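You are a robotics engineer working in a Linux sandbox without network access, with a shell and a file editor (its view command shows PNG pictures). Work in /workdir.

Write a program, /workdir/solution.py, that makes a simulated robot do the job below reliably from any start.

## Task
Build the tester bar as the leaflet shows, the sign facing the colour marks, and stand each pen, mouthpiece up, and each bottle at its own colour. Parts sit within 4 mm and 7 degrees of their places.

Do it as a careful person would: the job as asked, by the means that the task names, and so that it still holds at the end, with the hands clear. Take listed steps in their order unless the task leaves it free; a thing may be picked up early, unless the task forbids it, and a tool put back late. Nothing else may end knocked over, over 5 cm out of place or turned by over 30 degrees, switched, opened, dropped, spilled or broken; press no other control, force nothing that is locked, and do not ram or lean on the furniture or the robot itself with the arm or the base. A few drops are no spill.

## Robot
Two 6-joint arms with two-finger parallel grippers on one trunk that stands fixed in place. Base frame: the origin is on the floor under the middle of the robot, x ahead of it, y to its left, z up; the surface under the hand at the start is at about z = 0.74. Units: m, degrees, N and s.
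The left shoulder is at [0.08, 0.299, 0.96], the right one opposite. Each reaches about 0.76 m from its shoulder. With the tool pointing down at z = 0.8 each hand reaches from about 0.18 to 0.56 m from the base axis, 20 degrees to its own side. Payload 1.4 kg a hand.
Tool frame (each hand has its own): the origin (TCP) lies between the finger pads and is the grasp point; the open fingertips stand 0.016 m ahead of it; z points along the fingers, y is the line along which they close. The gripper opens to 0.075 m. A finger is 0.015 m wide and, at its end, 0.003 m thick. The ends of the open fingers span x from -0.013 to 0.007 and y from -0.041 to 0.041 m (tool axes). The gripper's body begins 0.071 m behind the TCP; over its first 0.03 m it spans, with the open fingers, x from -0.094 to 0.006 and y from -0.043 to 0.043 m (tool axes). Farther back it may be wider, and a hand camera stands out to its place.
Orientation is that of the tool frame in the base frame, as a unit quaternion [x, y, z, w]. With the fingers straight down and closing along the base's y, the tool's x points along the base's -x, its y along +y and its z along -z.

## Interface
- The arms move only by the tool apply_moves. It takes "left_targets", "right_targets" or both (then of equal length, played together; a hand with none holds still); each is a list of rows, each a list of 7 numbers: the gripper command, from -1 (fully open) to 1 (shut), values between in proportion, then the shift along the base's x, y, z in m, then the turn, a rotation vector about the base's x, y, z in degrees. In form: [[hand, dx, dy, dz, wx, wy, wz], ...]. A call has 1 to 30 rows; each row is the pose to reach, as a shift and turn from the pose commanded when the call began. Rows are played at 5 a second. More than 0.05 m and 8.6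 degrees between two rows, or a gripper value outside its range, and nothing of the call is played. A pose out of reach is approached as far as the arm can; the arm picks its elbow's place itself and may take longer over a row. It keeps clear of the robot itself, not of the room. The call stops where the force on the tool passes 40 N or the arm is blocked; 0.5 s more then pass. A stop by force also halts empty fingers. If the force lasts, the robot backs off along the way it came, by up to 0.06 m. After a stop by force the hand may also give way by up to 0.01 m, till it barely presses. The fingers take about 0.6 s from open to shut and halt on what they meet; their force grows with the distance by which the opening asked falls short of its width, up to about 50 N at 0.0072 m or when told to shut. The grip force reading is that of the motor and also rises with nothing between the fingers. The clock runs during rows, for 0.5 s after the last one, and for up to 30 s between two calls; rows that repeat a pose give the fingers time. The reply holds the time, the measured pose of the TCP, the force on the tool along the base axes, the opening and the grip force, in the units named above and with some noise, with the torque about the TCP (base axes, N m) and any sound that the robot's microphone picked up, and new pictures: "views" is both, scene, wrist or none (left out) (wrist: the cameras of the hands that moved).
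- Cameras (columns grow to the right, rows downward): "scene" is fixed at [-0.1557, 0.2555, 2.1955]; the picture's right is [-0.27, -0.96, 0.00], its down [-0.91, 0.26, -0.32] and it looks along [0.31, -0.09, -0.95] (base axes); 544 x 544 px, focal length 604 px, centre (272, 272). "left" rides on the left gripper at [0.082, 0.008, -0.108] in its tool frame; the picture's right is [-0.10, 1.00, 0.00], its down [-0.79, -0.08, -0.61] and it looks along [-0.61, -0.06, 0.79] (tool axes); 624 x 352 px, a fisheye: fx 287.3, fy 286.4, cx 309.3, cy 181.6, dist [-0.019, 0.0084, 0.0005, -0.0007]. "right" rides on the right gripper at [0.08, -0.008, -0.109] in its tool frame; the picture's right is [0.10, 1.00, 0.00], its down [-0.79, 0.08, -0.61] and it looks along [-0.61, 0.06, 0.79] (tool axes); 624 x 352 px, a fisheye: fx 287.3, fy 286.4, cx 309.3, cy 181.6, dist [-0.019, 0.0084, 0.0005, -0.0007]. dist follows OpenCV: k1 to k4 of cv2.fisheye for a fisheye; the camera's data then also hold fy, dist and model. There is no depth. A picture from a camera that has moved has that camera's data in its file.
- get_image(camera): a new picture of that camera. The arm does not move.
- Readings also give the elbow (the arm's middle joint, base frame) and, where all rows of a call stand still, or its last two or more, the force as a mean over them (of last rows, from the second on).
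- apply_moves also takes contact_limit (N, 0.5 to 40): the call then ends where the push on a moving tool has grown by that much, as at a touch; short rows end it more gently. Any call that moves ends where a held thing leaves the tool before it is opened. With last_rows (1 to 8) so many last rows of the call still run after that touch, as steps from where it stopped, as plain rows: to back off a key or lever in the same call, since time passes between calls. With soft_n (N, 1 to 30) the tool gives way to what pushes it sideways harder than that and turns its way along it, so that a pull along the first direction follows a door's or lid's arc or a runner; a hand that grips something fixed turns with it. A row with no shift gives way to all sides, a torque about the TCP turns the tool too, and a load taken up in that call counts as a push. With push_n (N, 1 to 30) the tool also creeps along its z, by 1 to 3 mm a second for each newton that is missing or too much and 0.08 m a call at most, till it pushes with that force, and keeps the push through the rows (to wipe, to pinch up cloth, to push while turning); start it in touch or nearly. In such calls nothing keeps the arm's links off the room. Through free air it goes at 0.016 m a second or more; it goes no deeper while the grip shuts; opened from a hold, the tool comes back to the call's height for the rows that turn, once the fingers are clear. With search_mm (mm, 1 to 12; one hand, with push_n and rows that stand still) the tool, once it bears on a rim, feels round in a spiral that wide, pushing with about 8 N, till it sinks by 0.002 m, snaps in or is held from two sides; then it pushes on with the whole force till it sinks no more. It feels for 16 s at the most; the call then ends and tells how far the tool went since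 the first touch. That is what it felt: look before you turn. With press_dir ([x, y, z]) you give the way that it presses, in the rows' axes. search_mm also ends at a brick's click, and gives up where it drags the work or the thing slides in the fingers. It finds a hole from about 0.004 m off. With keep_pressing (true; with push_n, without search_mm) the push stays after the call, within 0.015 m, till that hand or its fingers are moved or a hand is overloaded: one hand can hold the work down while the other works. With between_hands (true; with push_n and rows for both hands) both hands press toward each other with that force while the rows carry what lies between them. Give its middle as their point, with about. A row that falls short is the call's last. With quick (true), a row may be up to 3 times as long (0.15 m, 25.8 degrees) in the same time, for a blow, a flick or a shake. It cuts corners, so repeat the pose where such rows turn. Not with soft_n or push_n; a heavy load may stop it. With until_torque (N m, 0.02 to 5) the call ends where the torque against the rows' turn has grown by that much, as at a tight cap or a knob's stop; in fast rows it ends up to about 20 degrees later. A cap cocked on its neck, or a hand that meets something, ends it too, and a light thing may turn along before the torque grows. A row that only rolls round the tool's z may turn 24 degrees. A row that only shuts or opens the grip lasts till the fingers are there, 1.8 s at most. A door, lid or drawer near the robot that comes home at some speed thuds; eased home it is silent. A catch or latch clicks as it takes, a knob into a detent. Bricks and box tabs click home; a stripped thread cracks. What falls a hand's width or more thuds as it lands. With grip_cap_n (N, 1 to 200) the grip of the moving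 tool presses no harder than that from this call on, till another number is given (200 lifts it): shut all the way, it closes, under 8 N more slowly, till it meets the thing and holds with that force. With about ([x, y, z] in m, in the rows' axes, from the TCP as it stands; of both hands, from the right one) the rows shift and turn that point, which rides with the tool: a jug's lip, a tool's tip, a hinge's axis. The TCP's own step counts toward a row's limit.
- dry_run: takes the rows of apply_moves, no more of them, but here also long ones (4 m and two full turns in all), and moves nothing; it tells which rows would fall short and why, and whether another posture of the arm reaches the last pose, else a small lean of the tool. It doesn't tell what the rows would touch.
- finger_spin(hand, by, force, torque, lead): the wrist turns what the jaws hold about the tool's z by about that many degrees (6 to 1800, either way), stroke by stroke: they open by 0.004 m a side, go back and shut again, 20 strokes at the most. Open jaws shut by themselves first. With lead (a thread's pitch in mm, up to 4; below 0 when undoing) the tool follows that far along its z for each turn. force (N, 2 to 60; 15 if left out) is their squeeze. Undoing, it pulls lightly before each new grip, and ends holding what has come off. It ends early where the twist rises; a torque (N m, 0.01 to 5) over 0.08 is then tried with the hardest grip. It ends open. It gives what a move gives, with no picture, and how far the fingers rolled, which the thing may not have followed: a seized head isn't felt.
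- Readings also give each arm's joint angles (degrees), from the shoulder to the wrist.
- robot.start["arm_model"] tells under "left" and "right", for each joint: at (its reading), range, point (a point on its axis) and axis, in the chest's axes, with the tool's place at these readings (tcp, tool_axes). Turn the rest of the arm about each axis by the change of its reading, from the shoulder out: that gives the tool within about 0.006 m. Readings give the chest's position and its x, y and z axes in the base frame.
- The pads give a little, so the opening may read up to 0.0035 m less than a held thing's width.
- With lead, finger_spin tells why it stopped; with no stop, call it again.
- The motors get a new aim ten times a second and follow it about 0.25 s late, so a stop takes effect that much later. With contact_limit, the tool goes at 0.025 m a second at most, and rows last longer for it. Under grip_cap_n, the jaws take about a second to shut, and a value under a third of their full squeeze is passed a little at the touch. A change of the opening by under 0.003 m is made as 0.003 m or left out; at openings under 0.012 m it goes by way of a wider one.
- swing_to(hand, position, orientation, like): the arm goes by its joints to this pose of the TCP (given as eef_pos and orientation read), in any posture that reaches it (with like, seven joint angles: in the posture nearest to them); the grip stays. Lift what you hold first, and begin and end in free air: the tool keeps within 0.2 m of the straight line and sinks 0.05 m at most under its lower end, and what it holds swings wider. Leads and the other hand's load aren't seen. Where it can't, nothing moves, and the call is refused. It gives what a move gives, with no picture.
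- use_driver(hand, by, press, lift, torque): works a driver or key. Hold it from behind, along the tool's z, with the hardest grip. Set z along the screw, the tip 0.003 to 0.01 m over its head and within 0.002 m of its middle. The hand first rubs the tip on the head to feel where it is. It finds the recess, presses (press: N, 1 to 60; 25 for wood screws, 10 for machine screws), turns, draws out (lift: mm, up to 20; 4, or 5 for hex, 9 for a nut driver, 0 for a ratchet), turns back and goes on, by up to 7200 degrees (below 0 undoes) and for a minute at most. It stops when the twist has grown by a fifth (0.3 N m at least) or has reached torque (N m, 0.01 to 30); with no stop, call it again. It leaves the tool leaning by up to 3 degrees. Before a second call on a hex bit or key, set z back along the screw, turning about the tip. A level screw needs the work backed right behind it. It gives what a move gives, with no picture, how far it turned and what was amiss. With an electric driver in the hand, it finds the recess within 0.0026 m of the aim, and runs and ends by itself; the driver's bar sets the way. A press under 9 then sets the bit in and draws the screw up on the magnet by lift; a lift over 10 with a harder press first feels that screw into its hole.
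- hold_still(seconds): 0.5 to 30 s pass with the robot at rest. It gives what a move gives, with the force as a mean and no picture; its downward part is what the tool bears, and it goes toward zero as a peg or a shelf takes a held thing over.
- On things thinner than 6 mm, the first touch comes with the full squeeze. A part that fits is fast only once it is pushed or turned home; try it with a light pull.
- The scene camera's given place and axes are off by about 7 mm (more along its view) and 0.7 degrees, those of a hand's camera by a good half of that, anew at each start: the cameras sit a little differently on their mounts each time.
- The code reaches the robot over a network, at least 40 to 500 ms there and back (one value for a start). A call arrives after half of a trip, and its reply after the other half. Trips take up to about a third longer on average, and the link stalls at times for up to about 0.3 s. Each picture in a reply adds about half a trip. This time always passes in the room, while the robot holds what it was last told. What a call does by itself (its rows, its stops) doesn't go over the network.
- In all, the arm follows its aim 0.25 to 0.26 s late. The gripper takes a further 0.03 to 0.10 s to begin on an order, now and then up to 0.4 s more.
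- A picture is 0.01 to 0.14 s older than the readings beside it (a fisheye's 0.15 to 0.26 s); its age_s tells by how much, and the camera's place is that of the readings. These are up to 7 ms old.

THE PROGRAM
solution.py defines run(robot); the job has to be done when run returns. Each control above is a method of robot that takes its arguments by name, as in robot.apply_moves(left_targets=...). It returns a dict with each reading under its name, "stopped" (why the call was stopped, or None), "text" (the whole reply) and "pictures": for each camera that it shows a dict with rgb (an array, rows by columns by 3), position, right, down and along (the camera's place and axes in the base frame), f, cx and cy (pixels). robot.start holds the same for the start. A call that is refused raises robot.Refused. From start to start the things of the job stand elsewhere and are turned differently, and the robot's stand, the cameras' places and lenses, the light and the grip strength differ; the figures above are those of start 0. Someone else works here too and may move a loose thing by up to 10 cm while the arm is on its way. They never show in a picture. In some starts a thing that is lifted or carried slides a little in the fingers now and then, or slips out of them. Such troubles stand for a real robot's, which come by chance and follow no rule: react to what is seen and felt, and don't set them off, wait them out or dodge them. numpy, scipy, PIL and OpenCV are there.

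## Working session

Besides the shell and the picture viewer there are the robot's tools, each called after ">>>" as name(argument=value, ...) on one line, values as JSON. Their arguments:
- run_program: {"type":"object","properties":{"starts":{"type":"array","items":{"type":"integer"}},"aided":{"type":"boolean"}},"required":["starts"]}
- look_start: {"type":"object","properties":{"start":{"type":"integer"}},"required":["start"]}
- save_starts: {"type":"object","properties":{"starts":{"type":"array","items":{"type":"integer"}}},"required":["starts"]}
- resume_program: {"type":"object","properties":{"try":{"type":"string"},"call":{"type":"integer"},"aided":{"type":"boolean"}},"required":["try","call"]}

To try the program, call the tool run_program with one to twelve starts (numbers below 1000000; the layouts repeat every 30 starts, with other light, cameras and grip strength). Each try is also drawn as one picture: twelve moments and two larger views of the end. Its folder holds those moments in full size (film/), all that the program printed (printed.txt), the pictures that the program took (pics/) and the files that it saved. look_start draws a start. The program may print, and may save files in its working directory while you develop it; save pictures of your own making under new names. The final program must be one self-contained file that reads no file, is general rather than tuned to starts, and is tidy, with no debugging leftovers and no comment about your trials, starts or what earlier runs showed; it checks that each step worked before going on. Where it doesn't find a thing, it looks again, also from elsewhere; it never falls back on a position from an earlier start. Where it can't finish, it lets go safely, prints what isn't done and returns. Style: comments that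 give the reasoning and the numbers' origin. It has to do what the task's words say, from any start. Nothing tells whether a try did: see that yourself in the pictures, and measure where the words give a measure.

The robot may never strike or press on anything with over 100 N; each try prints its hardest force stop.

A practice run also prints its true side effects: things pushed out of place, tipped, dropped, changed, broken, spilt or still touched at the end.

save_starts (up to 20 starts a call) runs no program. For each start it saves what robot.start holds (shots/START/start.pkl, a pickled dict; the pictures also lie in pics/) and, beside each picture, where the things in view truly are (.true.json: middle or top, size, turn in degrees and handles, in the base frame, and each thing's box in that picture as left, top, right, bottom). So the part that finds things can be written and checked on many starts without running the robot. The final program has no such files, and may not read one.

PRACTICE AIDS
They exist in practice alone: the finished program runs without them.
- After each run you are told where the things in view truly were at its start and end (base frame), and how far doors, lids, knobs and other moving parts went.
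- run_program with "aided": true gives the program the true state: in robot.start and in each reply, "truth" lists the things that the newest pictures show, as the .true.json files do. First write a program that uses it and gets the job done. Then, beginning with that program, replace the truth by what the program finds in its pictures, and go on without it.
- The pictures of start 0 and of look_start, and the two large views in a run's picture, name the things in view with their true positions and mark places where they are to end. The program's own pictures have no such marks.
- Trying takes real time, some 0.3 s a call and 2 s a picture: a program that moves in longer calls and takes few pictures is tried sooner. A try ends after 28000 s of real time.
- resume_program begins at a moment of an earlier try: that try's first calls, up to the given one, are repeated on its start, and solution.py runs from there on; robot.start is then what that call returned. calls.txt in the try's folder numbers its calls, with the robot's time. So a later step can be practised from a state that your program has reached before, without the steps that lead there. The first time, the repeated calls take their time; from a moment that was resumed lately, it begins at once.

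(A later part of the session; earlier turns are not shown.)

```bash
cd /workdir && sort -n $(ls -d runs/*_start71 | tail -1)/out.txt | awk '{printf "%s ",$1} END{print ""}'; sort -n $(ls -d runs/*_start71 | tail -1)/out.txt | tail -32 | tr -s ' '
```

```text
-12 -12 -10 -10 -8 -7 -6 -6 -5 -5 -4 -4 -4 -4 -3 -3 -3 -3 -3 -2 -2 -2 -2 -2 -2 -2 -1 -1 -1 -1 -1 -1 -1 -1 -1 -1 -1 -1 -1 -1 -1 0 0 0 -0 -0 -0 -0 -0 -0 -0 -0 -0 1 1 1 1 1 1 1 2 2 2 3 3 3 3 3 4 5 5 7 7 8 8 9 11 11 11 11 11 12 28 28 30 
 1 ref l y0.12 z0.82 yaw-109 p0 sph 15 [0.161 0.083 0.858] [-52. -39. -38.]
 1 ref r y-0.03 z0.81 yaw93 p15 sph 15 [ 0.158 -0.058 0.861] [ 10. 45. -54.]
 1 ref r y-0.14 z0.77 yaw14 p15 sph 14 [ 0.179 -0.167 0.856] [ 82. -0. -113.]
 1 ref r y-0.14 z0.86 yaw89 p30 sph 15 [ 0.161 -0.145 0.861] [ 8. 25. -5.]
 1 ref r y-0.32 z0.76 yaw35 p30 sph 14 [ 0.179 -0.395 0.817] [ 82. 0. -113.]
 1 ref r y-0.37 z0.83 yaw77 p0 sph 15 [ 0.16 -0.372 0.861] [ 8. 34. -30.]
 1 ref r y0.04 z0.82 yaw109 p30 sph 15 [0.161 0.045 0.859] [-35. 31. -23.]
 2 ref l y0.40 z0.80 yaw104 p15 sph 15 [0.162 0.401 0.862] [-26. 45. -54.]
 2 ref r y-0.07 z0.86 yaw-66 p-20 sph 15 [ 0.162 -0.071 0.86 ] [ 8. -24. -1.]
 2 ref r y-0.31 z0.83 yaw75 p0 sph 15 [ 0.162 -0.304 0.856] [ 8. 33. -30.]
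 3 ref l y0.09 z0.85 yaw-87 p15 sph 15 [0.163 0.077 0.861] [-12. -28. -13.]
 3 ref l y0.12 z0.79 yaw-6 p40 sph 14 [0.181 0.135 0.819] [ 82. 0. -113.]
 3 ref l y0.39 z0.77 yaw98 p0 sph 15 [0.163 0.403 0.836] [-18. 45. -66.]
 3 ref r y-0.05 z0.79 yaw6 p30 sph 14 [ 0.181 -0.064 0.849] [ 82. -0. -113.]
 3 ref r y-0.15 z0.77 yaw-5 p40 sph 14 [ 0.181 -0.14 0.807] [ 82. 0. -113.]
 4 ref r y-0.42 z0.76 yaw-9 p40 sph 14 [ 0.182 -0.398 0.793] [ 82. 0. -113.]
 5 ref l y-0.01 z0.82 yaw-2 p40 sph 14 [ 0.183 -0.004 0.854] [ 82. 0. -113.]
 5 ref r y-0.35 z0.76 yaw-99 p0 sph 15 [ 0.164 -0.405 0.849] [-66. -46. -91.]
 7 ref l y0.38 z0.76 yaw105 p-20 sph 15 [0.167 0.404 0.817] [-20. 46. -66.]
 7 ref r y-0.40 z0.80 yaw-105 p-20 sph 15 [ 0.167 -0.407 0.851] [ -4. -45. -54.]
 8 ref r y-0.13 z0.79 yaw-16 p40 sph 14 [ 0.186 -0.088 0.821] [ 82. -0. -113.]
 8 ref r y-0.42 z0.79 yaw-22 p30 sph 14 [ 0.186 -0.37 0.843] [ 82. 0. -113.]
 9 ref l y0.17 z0.82 yaw26 p40 sph 14 [0.187 0.11 0.85 ] [ 82. -0. -113.]
 11 ref r y-0.14 z0.82 yaw-36 p40 sph 14 [ 0.189 -0.064 0.854] [ 82. 0. -113.]
 11 ref r y-0.24 z0.78 yaw-37 p30 sph 14 [ 0.189 -0.16 0.836] [ 82. 0. -113.]
 11 ref r y-0.30 z0.80 yaw-55 p40 sph 14 [ 0.189 -0.19 0.832] [ 82. 0. -113.]
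 11 ref r y-0.46 z0.79 yaw-46 p40 sph 14 [ 0.189 -0.367 0.829] [ 82. 0. -113.]
 11 ref r y-0.49 z0.78 yaw-54 p30 sph 14 [ 0.189 -0.388 0.838] [ 82. -0. -113.]
 12 ref l y0.45 z0.81 yaw43 p40 sph 14 [0.19 0.363 0.848] [ 82. -0. -113.]
 28 ref l y0.23 z0.83 yaw-3 p15 sph 15 [0.188 0.188 0.884] [ 10. -45. -54.]
 28 ref r y-0.37 z0.88 yaw-41 p15 sph 15 [ 0.188 -0.377 0.887] [ 8. -24. -13.]
 30 ref r y-0.27 z0.87 yaw-6 p15 sph 15 [ 0.19 -0.303 0.89 ] [ 8. -31. -22.]
```

```bash
cd /workdir && ls && wc -l src/*.py && cat /tmp/t71.py && grep -n "BODY\|body" src/*.py dev/mock.py
```

```text
__pycache__
build.py
cal1.pkl
cal1x.pkl
dev
ev.sh
kin0.py
lay.py
lg.py
mk.sh
mont.py
old
pics
runs
sheet.py
shots
show.sh
sol_020.py
sol_033.py
sol_034_clean.py
sol_037.py
solution.py
src
start0
v
w.sh
     7 src/00_head.py
   192 src/10_geom.py
   184 src/20_shapes.py
   523 src/30_vision.py
   120 src/35_bench.py
   167 src/40_arm.py
   284 src/45_rig.py
   283 src/50_plan.py
   576 src/60_job.py
  2336 total
import sys; sys.path.insert(0,'/workdir/dev')
from tplan import *
np.set_printoptions(precision=3,suppress=True,linewidth=200,legacy='1.25')
rng=np.random.default_rng(0)
for k in range(14):
    P,B=setup(11); B.stand(B.base,flat(.422,.16,-39,B.base.world[2,3]),1,1)
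    for a in P.arms: a.joints.errors=np.r_[rng.normal(0,OFFSET)*(k>0),np.zeros(6)]; a.joints.read(a.joints.readings)
    d=rng.normal(0,.012,2)*(k>0); B.table.local=shift(*d)@B.table.local
    parts=[*B.panels,B.shelf,B.sign,*B.pens,*B.bottles]
    print(d,np.round([P.choose(p).cost for p in parts],1),round(P.rehearse(parts,B.base.world),1))
src/20_shapes.py:17:PANEL_BODY, TAB_TOP, PANEL_TOP = 62.0, 74.5, 88.0
src/20_shapes.py:89:        rings = [(PANEL_BODY - 2, 0), (top - 1.5, 0), (top, 0.8)]  # chamfered tip
src/20_shapes.py:92:    return [box(span(0, 3), span(0, 30), (0, PANEL_BODY), DARK, glossy=True), tongue(TAB_Y, 8, TAB_TOP),
src/20_shapes.py:165:    """The gripper's body and the two motors behind it, in the tool's frame."""
src/30_vision.py:157:    """For each ray the distance, the body's index (or -1) and the shaded colour of its first hit."""
src/30_vision.py:164:    for index, body in enumerate(bodies):
src/30_vision.py:165:        T = body.world
src/30_vision.py:166:        near = np.flatnonzero(through(rays, apply(T, body.centre) - origin, body.radius))
src/30_vision.py:168:        for solid in body.solids if len(near) else ():
src/30_vision.py:189:        for index, body in enumerate(bodies):
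src/30_vision.py:190:            if body not in wanted or not len(body.samples):
src/30_vision.py:192:            T = body.world
src/30_vision.py:193:            point, step, one, other = body.samples.transpose(1, 0, 2)
src/30_vision.py:219:        poses = np.array([body.world for body in self.bodies])[self.owner]
src/30_vision.py:246:        corners = np.vstack([apply(body.world, body.corners) for body in family])
src/30_vision.py:291:def tint(picture, bodies, body):
src/30_vision.py:292:    """How many pixels show a body's coloured patches, and their median tones."""
src/30_vision.py:293:    patches = [solid for solid in body.solids if solid.flavour]
src/30_vision.py:294:    corners = picture.pixels(apply(body.world, np.vstack([solid.corners for solid in patches])))
src/30_vision.py:401:        Returns the share of edges that the picture shows (of each body, and of all under None),
src/30_vision.py:424:            for body in wanted:
src/30_vision.py:425:                own = edges.owner == bodies.index(body)
src/30_vision.py:426:                sums[body] = close[own] @ edges.worth[own], edges.worth[own].sum()
src/30_vision.py:427:                shares[body] = np.divide(*sums[body]) if own.sum() >= 12 else np.nan
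src/30_vision.py:429:            wanted = [body for body in wanted if shares[body] >= SHOWN - 0.15]  # misfits are not to pull any more
src/30_vision.py:444:        others = [body for body in self.bodies() if body not in family + hands]
src/30_vision.py:448:        usable = uncovered(picture, [body for body in hands if body not in family])
src/30_vision.py:467:        corners = np.vstack([apply(body.world, body.corners) for body in family])
src/30_vision.py:474:            usable &= ~np.isin(owner, [bodies.index(body) for body in hands])
src/30_vision.py:475:            own &= np.isin(owner, [bodies.index(body) for body in family])
src/30_vision.py:491:        size = np.ptp(np.vstack([apply(inverse(root.world) @ body.world, body.corners) for body in family]), axis=0)
src/30_vision.py:496:        others = [body for body in self.bodies() if body not in family]
src/30_vision.py:510:            for body in others:  # two things cannot stand on one spot
src/30_vision.py:511:                if body.parent is root.parent:
src/30_vision.py:512:                    scores[body.hull.distance(apply(inverse(body.world), feet)) < 6 * MM] = 0
src/45_rig.py:7:BODY = [box((-400, 160), span(0, 400), (600, 860), TABLE), box((-400, -35), span(0, 60), (600, 1800), TABLE)]
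src/45_rig.py:18:        self.hands = [self.bench.add(Node("plate", None, shift(0.015, 0, 0.01), BODY[:1]))]  # ahead by the scene camera's error
src/45_rig.py:19:        self.hands += [body for arm in self.arms for body in self.bench.family(arm.palm) + arm.links]
src/45_rig.py:39:        return [(body.middle, body.radius, inverse(body.world), body.hull)
src/45_rig.py:40:                for body in self.bench.bodies() if self.bench.table in body.lineage() and body not in ignore]
src/45_rig.py:42:    def clearance(self, arm, q, opening, obstacles, load=None, floor=TABLE_Z, body=11 * MM):
src/45_rig.py:43:        """Distance, up to 60 mm, of an arm in a posture from the obstacles, the table and, less a margin, the robot's body.
src/45_rig.py:50:                    + [(solid.distance(as_read) - radii[ELBOW:]).min() - body for solid in BODY])
src/45_rig.py:76:            """The robot watches over its body itself, so that needs less; it is not to outweigh the things."""
src/45_rig.py:77:            return np.array([self.clearance(arm, q, arm.grip, obstacles, arm.load, body=-3 * MM), self.gap(arm, q, other)])
src/45_rig.py:155:        things = [body for body in self.bench.bodies() if self.bench.table in body.lineage()]
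src/45_rig.py:277:        target = np.mean([body.middle for body in family], 0)
src/50_plan.py:7:SHELF_LEVEL, FORK = SLOT_FLOOR + PANEL_BODY, PANEL_TOP - PANEL_BODY
src/50_plan.py:53:         "shelf": dict(gates=[TAB_TOP - PANEL_BODY], sides=(90, -90), ends=LONG, seat_spins=(0, 180)),
src/50_plan.py:61:# farther along the shelf or the sign, the gripper's body or the camera would come down on it. The lifts
src/50_plan.py:78:# the part's foot by the 33 degrees that its body allows, so that it is short of level once the part is upright.
src/50_plan.py:191:        corners = np.vstack([apply(body.world, body.corners)[:, :2] for body in self.bench.family(root)])
src/60_job.py:32:            guides = [(panel, (0, 0, PANEL_BODY * MM)) for panel in bench.panels]
dev/mock.py:12:            p,r=arm.spheres(q,arm.grip); d=min((s.distance(p[ELBOW:])-r[ELBOW:]+.008*(r[ELBOW:]>0)).min() for s in BODY)
dev/mock.py:13:            if d<.013: raise Trouble('BODY')
dev/mock.py:15:            for body,(c,rad,v,h) in zip(ob,O):
dev/mock.py:17:                if near.any() and (h.distance(apply(v,p[near]))-r[near]).min()<-.001: J.hit[J.doing+'>'+label(body)]+=1
```

```bash
cd /workdir && cat src/45_rig.py
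```

```text
# ---------------------------------------------------------------- the robot as a whole

# The plate under the shoulders and the mast, as dry_run tells them; the robot stops its arms some 15 mm short of them.
# The boxes are larger than the real things, so they get the colour that stands for any unknown background.
BODY = [box((-400, 160), span(0, 400), (600, 860), TABLE), box((-400, -35), span(0, 60), (600, 1800), TABLE)]
ROOMY = 25 * MM  # clearance on the way: twice what the arm strays from its line
SURE = 0.72  # with so many of its edges shown, a thing is not sought elsewhere


class Rig:
    """Both arms, their cameras and what they have seen."""

    def __init__(self, robot):
        self.robot, self.bench = robot, Bench()
        self.arms = [Arm(self, side) for side in SIDES]
        self.hands = [self.bench.add(Node("plate", None, shift(0.015, 0, 0.01), BODY[:1]))]  # ahead by the scene camera's error
        self.hands += [body for arm in self.arms for body in self.bench.family(arm.palm) + arm.links]
        table = self.bench.table
        self.overhead = Node("camera", table, inverse(table.world) @ camera_pose(robot.start["pictures"]["scene"]))

    def call(self, name, **arguments):
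        try:
            reply = getattr(self.robot, name)(**arguments)
        except self.robot.Refused as refusal:
            raise Trouble(f"the robot refused a move: {refusal}") from refusal
        for arm in self.arms:
            arm.read(reply)
        return reply

    def other(self, arm):
        return self.arms[1 - self.arms.index(arm)]

    # ------------------------------------------------------------ room to move

    def obstacles(self, ignore=()):
        """The things on the table, each as its middle, its radius, its inverse pose and its hull."""
        return [(body.middle, body.radius, inverse(body.world), body.hull)
                for body in self.bench.bodies() if self.bench.table in body.lineage() and body not in ignore]

    def clearance(self, arm, q, opening, obstacles, load=None, floor=TABLE_Z, body=11 * MM):
        """Distance, up to 60 mm, of an arm in a posture from the obstacles, the table and, less a margin, the robot's body.

        The hand may come 15 mm nearer to its own upper arm, as that distance is known better."""
        points, radii = arm.spheres(q, opening, load)
        as_read = apply(forward(arm.side, q - arm.joints.offsets) @ inverse(forward(arm.side, q)), points[ELBOW:])
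        least = min([0.06, (points[:, 2] - radii).min() - floor,
                     (cdist(points[:ELBOW], points[WRIST:]) - radii[:ELBOW, None] - radii[WRIST:]).min() + 15 * MM]
                    + [(solid.distance(as_read) - radii[ELBOW:]).min() - body for solid in BODY])
        for centre, radius, view, hull in obstacles:
            near = np.sum((points - centre) ** 2, 1) < (radius + least + radii) ** 2
            if near.any():
                least = min(least, (hull.distance(apply(view, points[near])) - radii[near]).min())
        return least

    def gap(self, arm, q, other_q):
        """Distance between one arm in a posture and the other arm in its own, less what the robot itself keeps."""
        (a, ra), (b, rb) = (one.spheres(posture, one.grip, one.load) for one, posture in ((arm, q), (self.other(arm), other_q)))
        some_a, some_b = ((r > 0) | (np.arange(len(r)) % 8 == 0) for r in (ra, rb))
        return (cdist(a[some_a], b[some_b]) - ra[some_a, None] - rb[some_b]).min() - 32 * MM

    def route(self, arm, goal, detours=0):
        """The first of ever higher ways to a posture, or of so many random detours, that is roomy, else the roomiest.

        Returns the room that it has to spare, and its postures."""
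        def climb(q, height, radius):
            """Postures straight up and in. The last is held for a moment, as the trailing arm would cut the corner."""
            T = forward(arm.side, q)
            out = np.r_[T[:2, 3] - shoulder(arm.side)[:2], 0]
            move = [0, 0, max(height - T[2, 3], 0)] - out * max(1 - radius / np.linalg.norm(out), 0)
            poses = np.array([shift(*part * move) @ T for part in (0.25, 0.5, 0.75, 1, 1, 1)])
            return list(np.clip(arm.solve(poses), JOINT_MIN + 4, JOINT_MAX - 4))

        def room(q):
            """The robot watches over its body itself, so that needs less; it is not to outweigh the things."""
            return np.array([self.clearance(arm, q, arm.grip, obstacles, arm.load, body=-3 * MM), self.gap(arm, q, other)])

        def spare(way, to_beat):
            least = 1.0
            for a, b in zip([start, *way], way):
                for q in np.linspace(a, b, int(np.ceil(np.abs((b - a) * [1, 1, 1, 0.6, 0.6, 0.3]).sum() / 3.5)) + 1)[1:]:
                    # Near its ends a way cannot have much more room than the ends have.
                    here = forward(arm.side, q)[:3, 3]
                    need = np.min([0.8 * end - 2 * MM + 0.15 * np.linalg.norm(here - at) for at, end in ends], 0)
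                    least = min(least, *room(q) - np.minimum(need, ROOMY))
                    if least < to_beat:
                        return least
            return least

        start, obstacles, other = arm.joints.angles, self.obstacles(), self.other(arm).joints.angles
        ends = [(forward(arm.side, q)[:3, 3], room(q)) for q in (start, goal)]
        best = spare([goal], -1), [goal]
        vias, via_spare = np.linspace(start, goal, 4)[1:3], best[0]
        for lift in (0.88, 0.6), (0.93, 0.55), (0.98, 0.5), (0.98, 0.4), (1.03, 0.42), (1.08, 0.35), (1.05, 0.27):
            if best[0] < 0:
                way = [*climb(start, *lift), *climb(goal, *lift)[::-1], goal]
                best = max(best, (spare(way, best[0]), way), key=first)
        for _ in range(detours):
            if best[0] < 0:
                noise = self.bench.random.normal(0, 9, 6) + self.bench.random.normal(0, 6, (2, 6))
                way = [*np.repeat(np.clip(vias + noise, JOINT_MIN + 4, JOINT_MAX - 4), 3, 0), goal]
                via_spare, vias = max((via_spare, vias), (spare(way, via_spare), np.array(way[:6:3])), key=first)
                best = max(best, (via_spare, [*np.repeat(vias, 3, 0), goal]), key=first)
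        return best

    def travel(self, arm, goal):
        """Go to a posture on a clear way; the other arm makes room if it has to."""
        spare, way = self.route(arm, goal)
        other = self.other(arm)
        if spare < 0 or self.gap(arm, goal, other.joints.angles) < 2 * ROOMY:
            self.park(other)
            spare, way = self.route(arm, goal, 200)
        if spare < -0.5 * ROOMY:
            raise Trouble(f"the {arm.side} arm finds no clear way")
        arm.follow(way)
        miss = apart(arm.tool, forward(arm.side, goal))[0]
        DEBUG(f"   way {spare / MM:.0f} miss {miss / MM:.0f}", end="")
        if miss > 0.02:  # twice what sag and friction account for
            arm.relax()
            arm.line(shift(z=0.03) @ arm.tool)
            raise Trouble(f"something holds the {arm.side} hand back")

    def park(self, arm, outward=15):
        """Draw an arm in, above all things, and turn it outward."""
        yaw = SIDES[arm.side] * outward
        goal = arm.solve(hand(apply(flat(*shoulder(arm.side)[:2], yaw), (0.24, 0, 1.02)), yaw, 10))
        if np.abs(goal - arm.joints.angles).max() > 5:
            arm.follow(self.route(arm, goal, 200)[1])

    def in_sight(self, eye, target, middles, radii):
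        """Whether the line from a camera to a point passes some spheres by, but for its last 4 cm."""
        line = target - eye
        along = np.clip((middles - eye) @ unit(line), 0, np.linalg.norm(line) - 0.04)
        return (np.linalg.norm(middles - eye - np.outer(along, unit(line)), axis=1) - radii).min() > 6 * MM

    def viewpoints(self, arm, target, distance, toward, busy=()):
        """Postures from which the hand's camera sees a point, best first.

        Best is at that distance, along one of those headings and 45 degrees down. The other arm may be in any
        busy posture. The lens is so wide that the hand may point past the target, which often makes room."""
        ranges = np.array([(-100, 100), (15, 65), (-60, 60), (-42, 42), (13, 25), (0.9, 2.4)])
        yaw, down, roll, skew, gaze, far = self.bench.random.uniform(*ranges.T, (5000, 6)).T
        yaw += heading(arm.side, target)
        sight = Rotation.from_euler("ZYX", np.c_[yaw, down, roll], degrees=True)
        poses = np.tile(np.eye(4), (len(yaw), 1, 1))
        # The line of sight leans from the tool's z toward the fingers by gaze, so that it passes beyond their tips.
        poses[:, :3, :3] = (sight * Rotation.from_euler("ZY", np.c_[skew, gaze - 90], degrees=True)).as_matrix() @ DOWN[:3, :3]
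        eyes = target - sight.apply((distance, 0, 0)) * far[:, None]
        poses[:, :3, 3] = eyes - poses[:, :3, :3] @ arm.camera.local[:3, 3]
        postures, aside = arm.solve(poses), np.abs(wrap(yaw[:, None] - np.ravel(toward))).min(1)
        costs = (strain(postures) + 2.5 * far + (aside / 35) ** 2 + ((down - 45) / 25) ** 2
                 + (skew / 35) ** 2 + ((gaze - 22) / 12) ** 2)
        obstacles, other = self.obstacles(), self.other(arm)
        things = [body for body in self.bench.bodies() if self.bench.table in body.lineage()]
        screens = [other.spheres(posture, other.width) for posture in busy[1:3]]
        order = np.argsort(costs)[:np.isfinite(costs).sum()]
        for q, eye in zip(postures[order], eyes[order]):
            if (all(self.in_sight(eye, target, *screen) for screen in screens)
                    and self.clearance(arm, q, arm.grip, obstacles, arm.load) > 1.5 * ROOMY
                    and all(self.gap(arm, q, posture) > ROOMY for posture in busy)
                    and cast(things, eye, unit(target - eye)[None])[0][0] > np.linalg.norm(target - eye) - 0.025
                    and self.in_sight(eye, target, *[a[:WRIST] for a in arm.spheres(q, 0)])):
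                yield q

    def face(self, arm, target, distance, toward):
        """Bring a hand's camera to one of the best viewpoints. Returns whether that worked."""
        for q in itertools.islice(self.viewpoints(arm, target, distance, toward), 4):
            with contextlib.suppress(Trouble):
                self.travel(arm, q)
                return True
        return False

    # ------------------------------------------------------------ seeing

    def picture(self, arm=None):
        """A new picture of a hand's camera or, with no arm, of the scene camera."""
        name = arm.side if arm else "scene"
        picture = Picture(self.robot.get_image(camera=name)["pictures"][name], arm.camera if arm else self.overhead)
        if arm and not arm.calibrated and not arm.held:
            self.calibrate(arm, picture)
        return picture

    def locate(self, picture, root, slack=None, frame=None, gain=0.04):
        """Fit a thing, with all that hangs on it, to a picture. Returns the share of its edges that it shows.

        It is tried where it is believed to be, and moved within some slack if that gains enough edges."""
        bench = self.bench
        family = bench.family(root)
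        best = bench.fit(picture, family)
        if best[0][None] < 0.94 - gain:
            tight = bench.covariance.copy()
            if slack is not None:
                bench.loosen(root, slack, frame)
            step = bench.align(picture, root, self.hands)
            moved = best if step is None else bench.fit(picture, family, step)
            if gain > 0.05: DEBUG('   jump?', label(root), round(best[0][None], 2), round(moved[0][None], 2), ((moved[1] - best[1])[root.slots] / spread(1, 1)).round().astype(int))
            best = moved if moved[0][None] > best[0][None] + gain else best
            bench.covariance = tight
        self.shares = best[0]
        if self.shares[None] >= SHOWN:
            bench.accept(*best[1:])
        return self.shares[None]

    def borne_out(self, picture, thing):
        """Whether a picture's colours speak against a thing's being 8 mm off. Over an empty place the votes are near 0."""
        moves = [shift(*8 * MM * np.array(way) @ thing.world[:3, :3]) for way in ((1, 0, 0), (-1, 0, 0), (0, 1, 0), (0, -1, 0))]
        return np.mean([self.bench.vote(picture, thing, move, self.hands) for move in moves]) < -0.28

    def calibrate(self, arm, picture):
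        """Tell how a camera sits from the fingers in its picture, if both can be made out there.

        A fit can lock on to one finger alone, so it is begun from all over the camera's range of error."""
        bench, fits = self.bench, []
        for offset in itertools.product((-4, 0, 4), (-4, 0, 4), (-10, -5, 0, 5, 10)):
            step = np.zeros(len(bench.covariance))
            step[arm.camera.slots[:3]] = np.array(offset) * MM
            fits.append(bench.fit(picture, list(arm.fingers.values()), step))
        shares, *best = max(fits, key=lambda fit: fit[0][None])
        arm.calibrated = all(shares[finger] >= 0.65 for finger in arm.fingers.values())
        DEBUG("calibrate", arm.side, [round(shares[finger], 2) for finger in arm.fingers.values()], (best[0][arm.camera.slots] / spread(1, 1)).round(1))
        if arm.calibrated:
            bench.accept(*best)

    def in_view(self, picture, root):
        """Whether a picture should show enough of a thing's edges to place it by."""
        return len(Edges(picture, self.bench.bodies(), self.bench.family(root)).owner) >= 30

    def edge_on(self, picture, part):
        """Whether a picture shows a plate within 20 degrees of edge-on, which tells little of where it is."""
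        size = np.ptp(part.corners, axis=0)
        toward = unit(apply(inverse(part.world), picture.camera.world[:3, 3]) - part.centre)
        return size.min() < 8 * MM and abs(toward[size.argmin()]) < 0.35

    def find(self, picture, root):
        """Place a thing that stands on the table, even if someone has moved it. Returns whether that worked."""
        bench = self.bench
        bench.loosen(root, *on_table(root, 0.5, 0.2))
        for part in bench.family(root)[1:]:  # parts rattle in their holes, and the sign may flop over in its block's slot
            bench.loosen(part, spread((0.2, 0.2, 0.05), (1 if root.name == "sign block" else 0.2, 0.2, 0.05)))
        before = bench.snapshot()
        share = self.locate(picture, root, *on_table(root, 8, 4))
        best, shares = bench.snapshot(), self.shares

        def try_at(world, gain):
            nonlocal best, share, shares
            bench.recall(before)
            bench.stand(root, world, 5, 2.5)
            better = self.locate(picture, root) > max(share + gain, SHOWN)
            if better:
                DEBUG("   moved?", label(root), round(share, 2), round(self.shares[None], 2), apart(world, root.parent.world @ best[0][root]))
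                best, share, shares = bench.snapshot(), self.shares[None], self.shares
            bench.recall(best)
            return better

        if share < SURE:
            yaws = [0] if root.name == "bottle" and not root.fallen else np.arange(-48, 49, 12)
            for score, world in bench.search(picture, root, root.middle[:2], (0.115, 0.115), yaws, 2):
                if score > MATCH:
                    try_at(world, 0.08)
        # A row of holes or pens shows most of its edges even when it is taken to lie some places off.
        for move in [shift(k * PITCHES[root.name] * MM) for k in (-1, 1) if root.name in PITCHES]:
            while bench.vote(picture, root, move, self.hands) > 0.25 and try_at(root.world @ move, -0.1):
                pass
        self.shares = shares
        # A lone part's few edges may fit by chance.
        if share >= SHOWN and root.name in RESTS and not self.borne_out(picture, root):
            bench.recall(before)
            return False
        return share >= SHOWN

    def look_at(self, root, arm, picture=None, aside=0):
        """Place a thing with a hand's camera: from where it is and, failing that, from elsewhere."""
        if picture and self.find(picture, root):
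            return picture
        family = self.bench.family(root)
        target = np.mean([body.middle for body in family], 0)
        for turn_ in (0, 40, -40):
            if self.face(arm, target, 0.27, heading(arm.side, target) + aside + turn_):
                picture = self.picture(arm)
                if self.find(picture, root):
                    return picture
        self.bench.lose(root)
        raise Trouble(f"the {label(root)} is not where it was")
```

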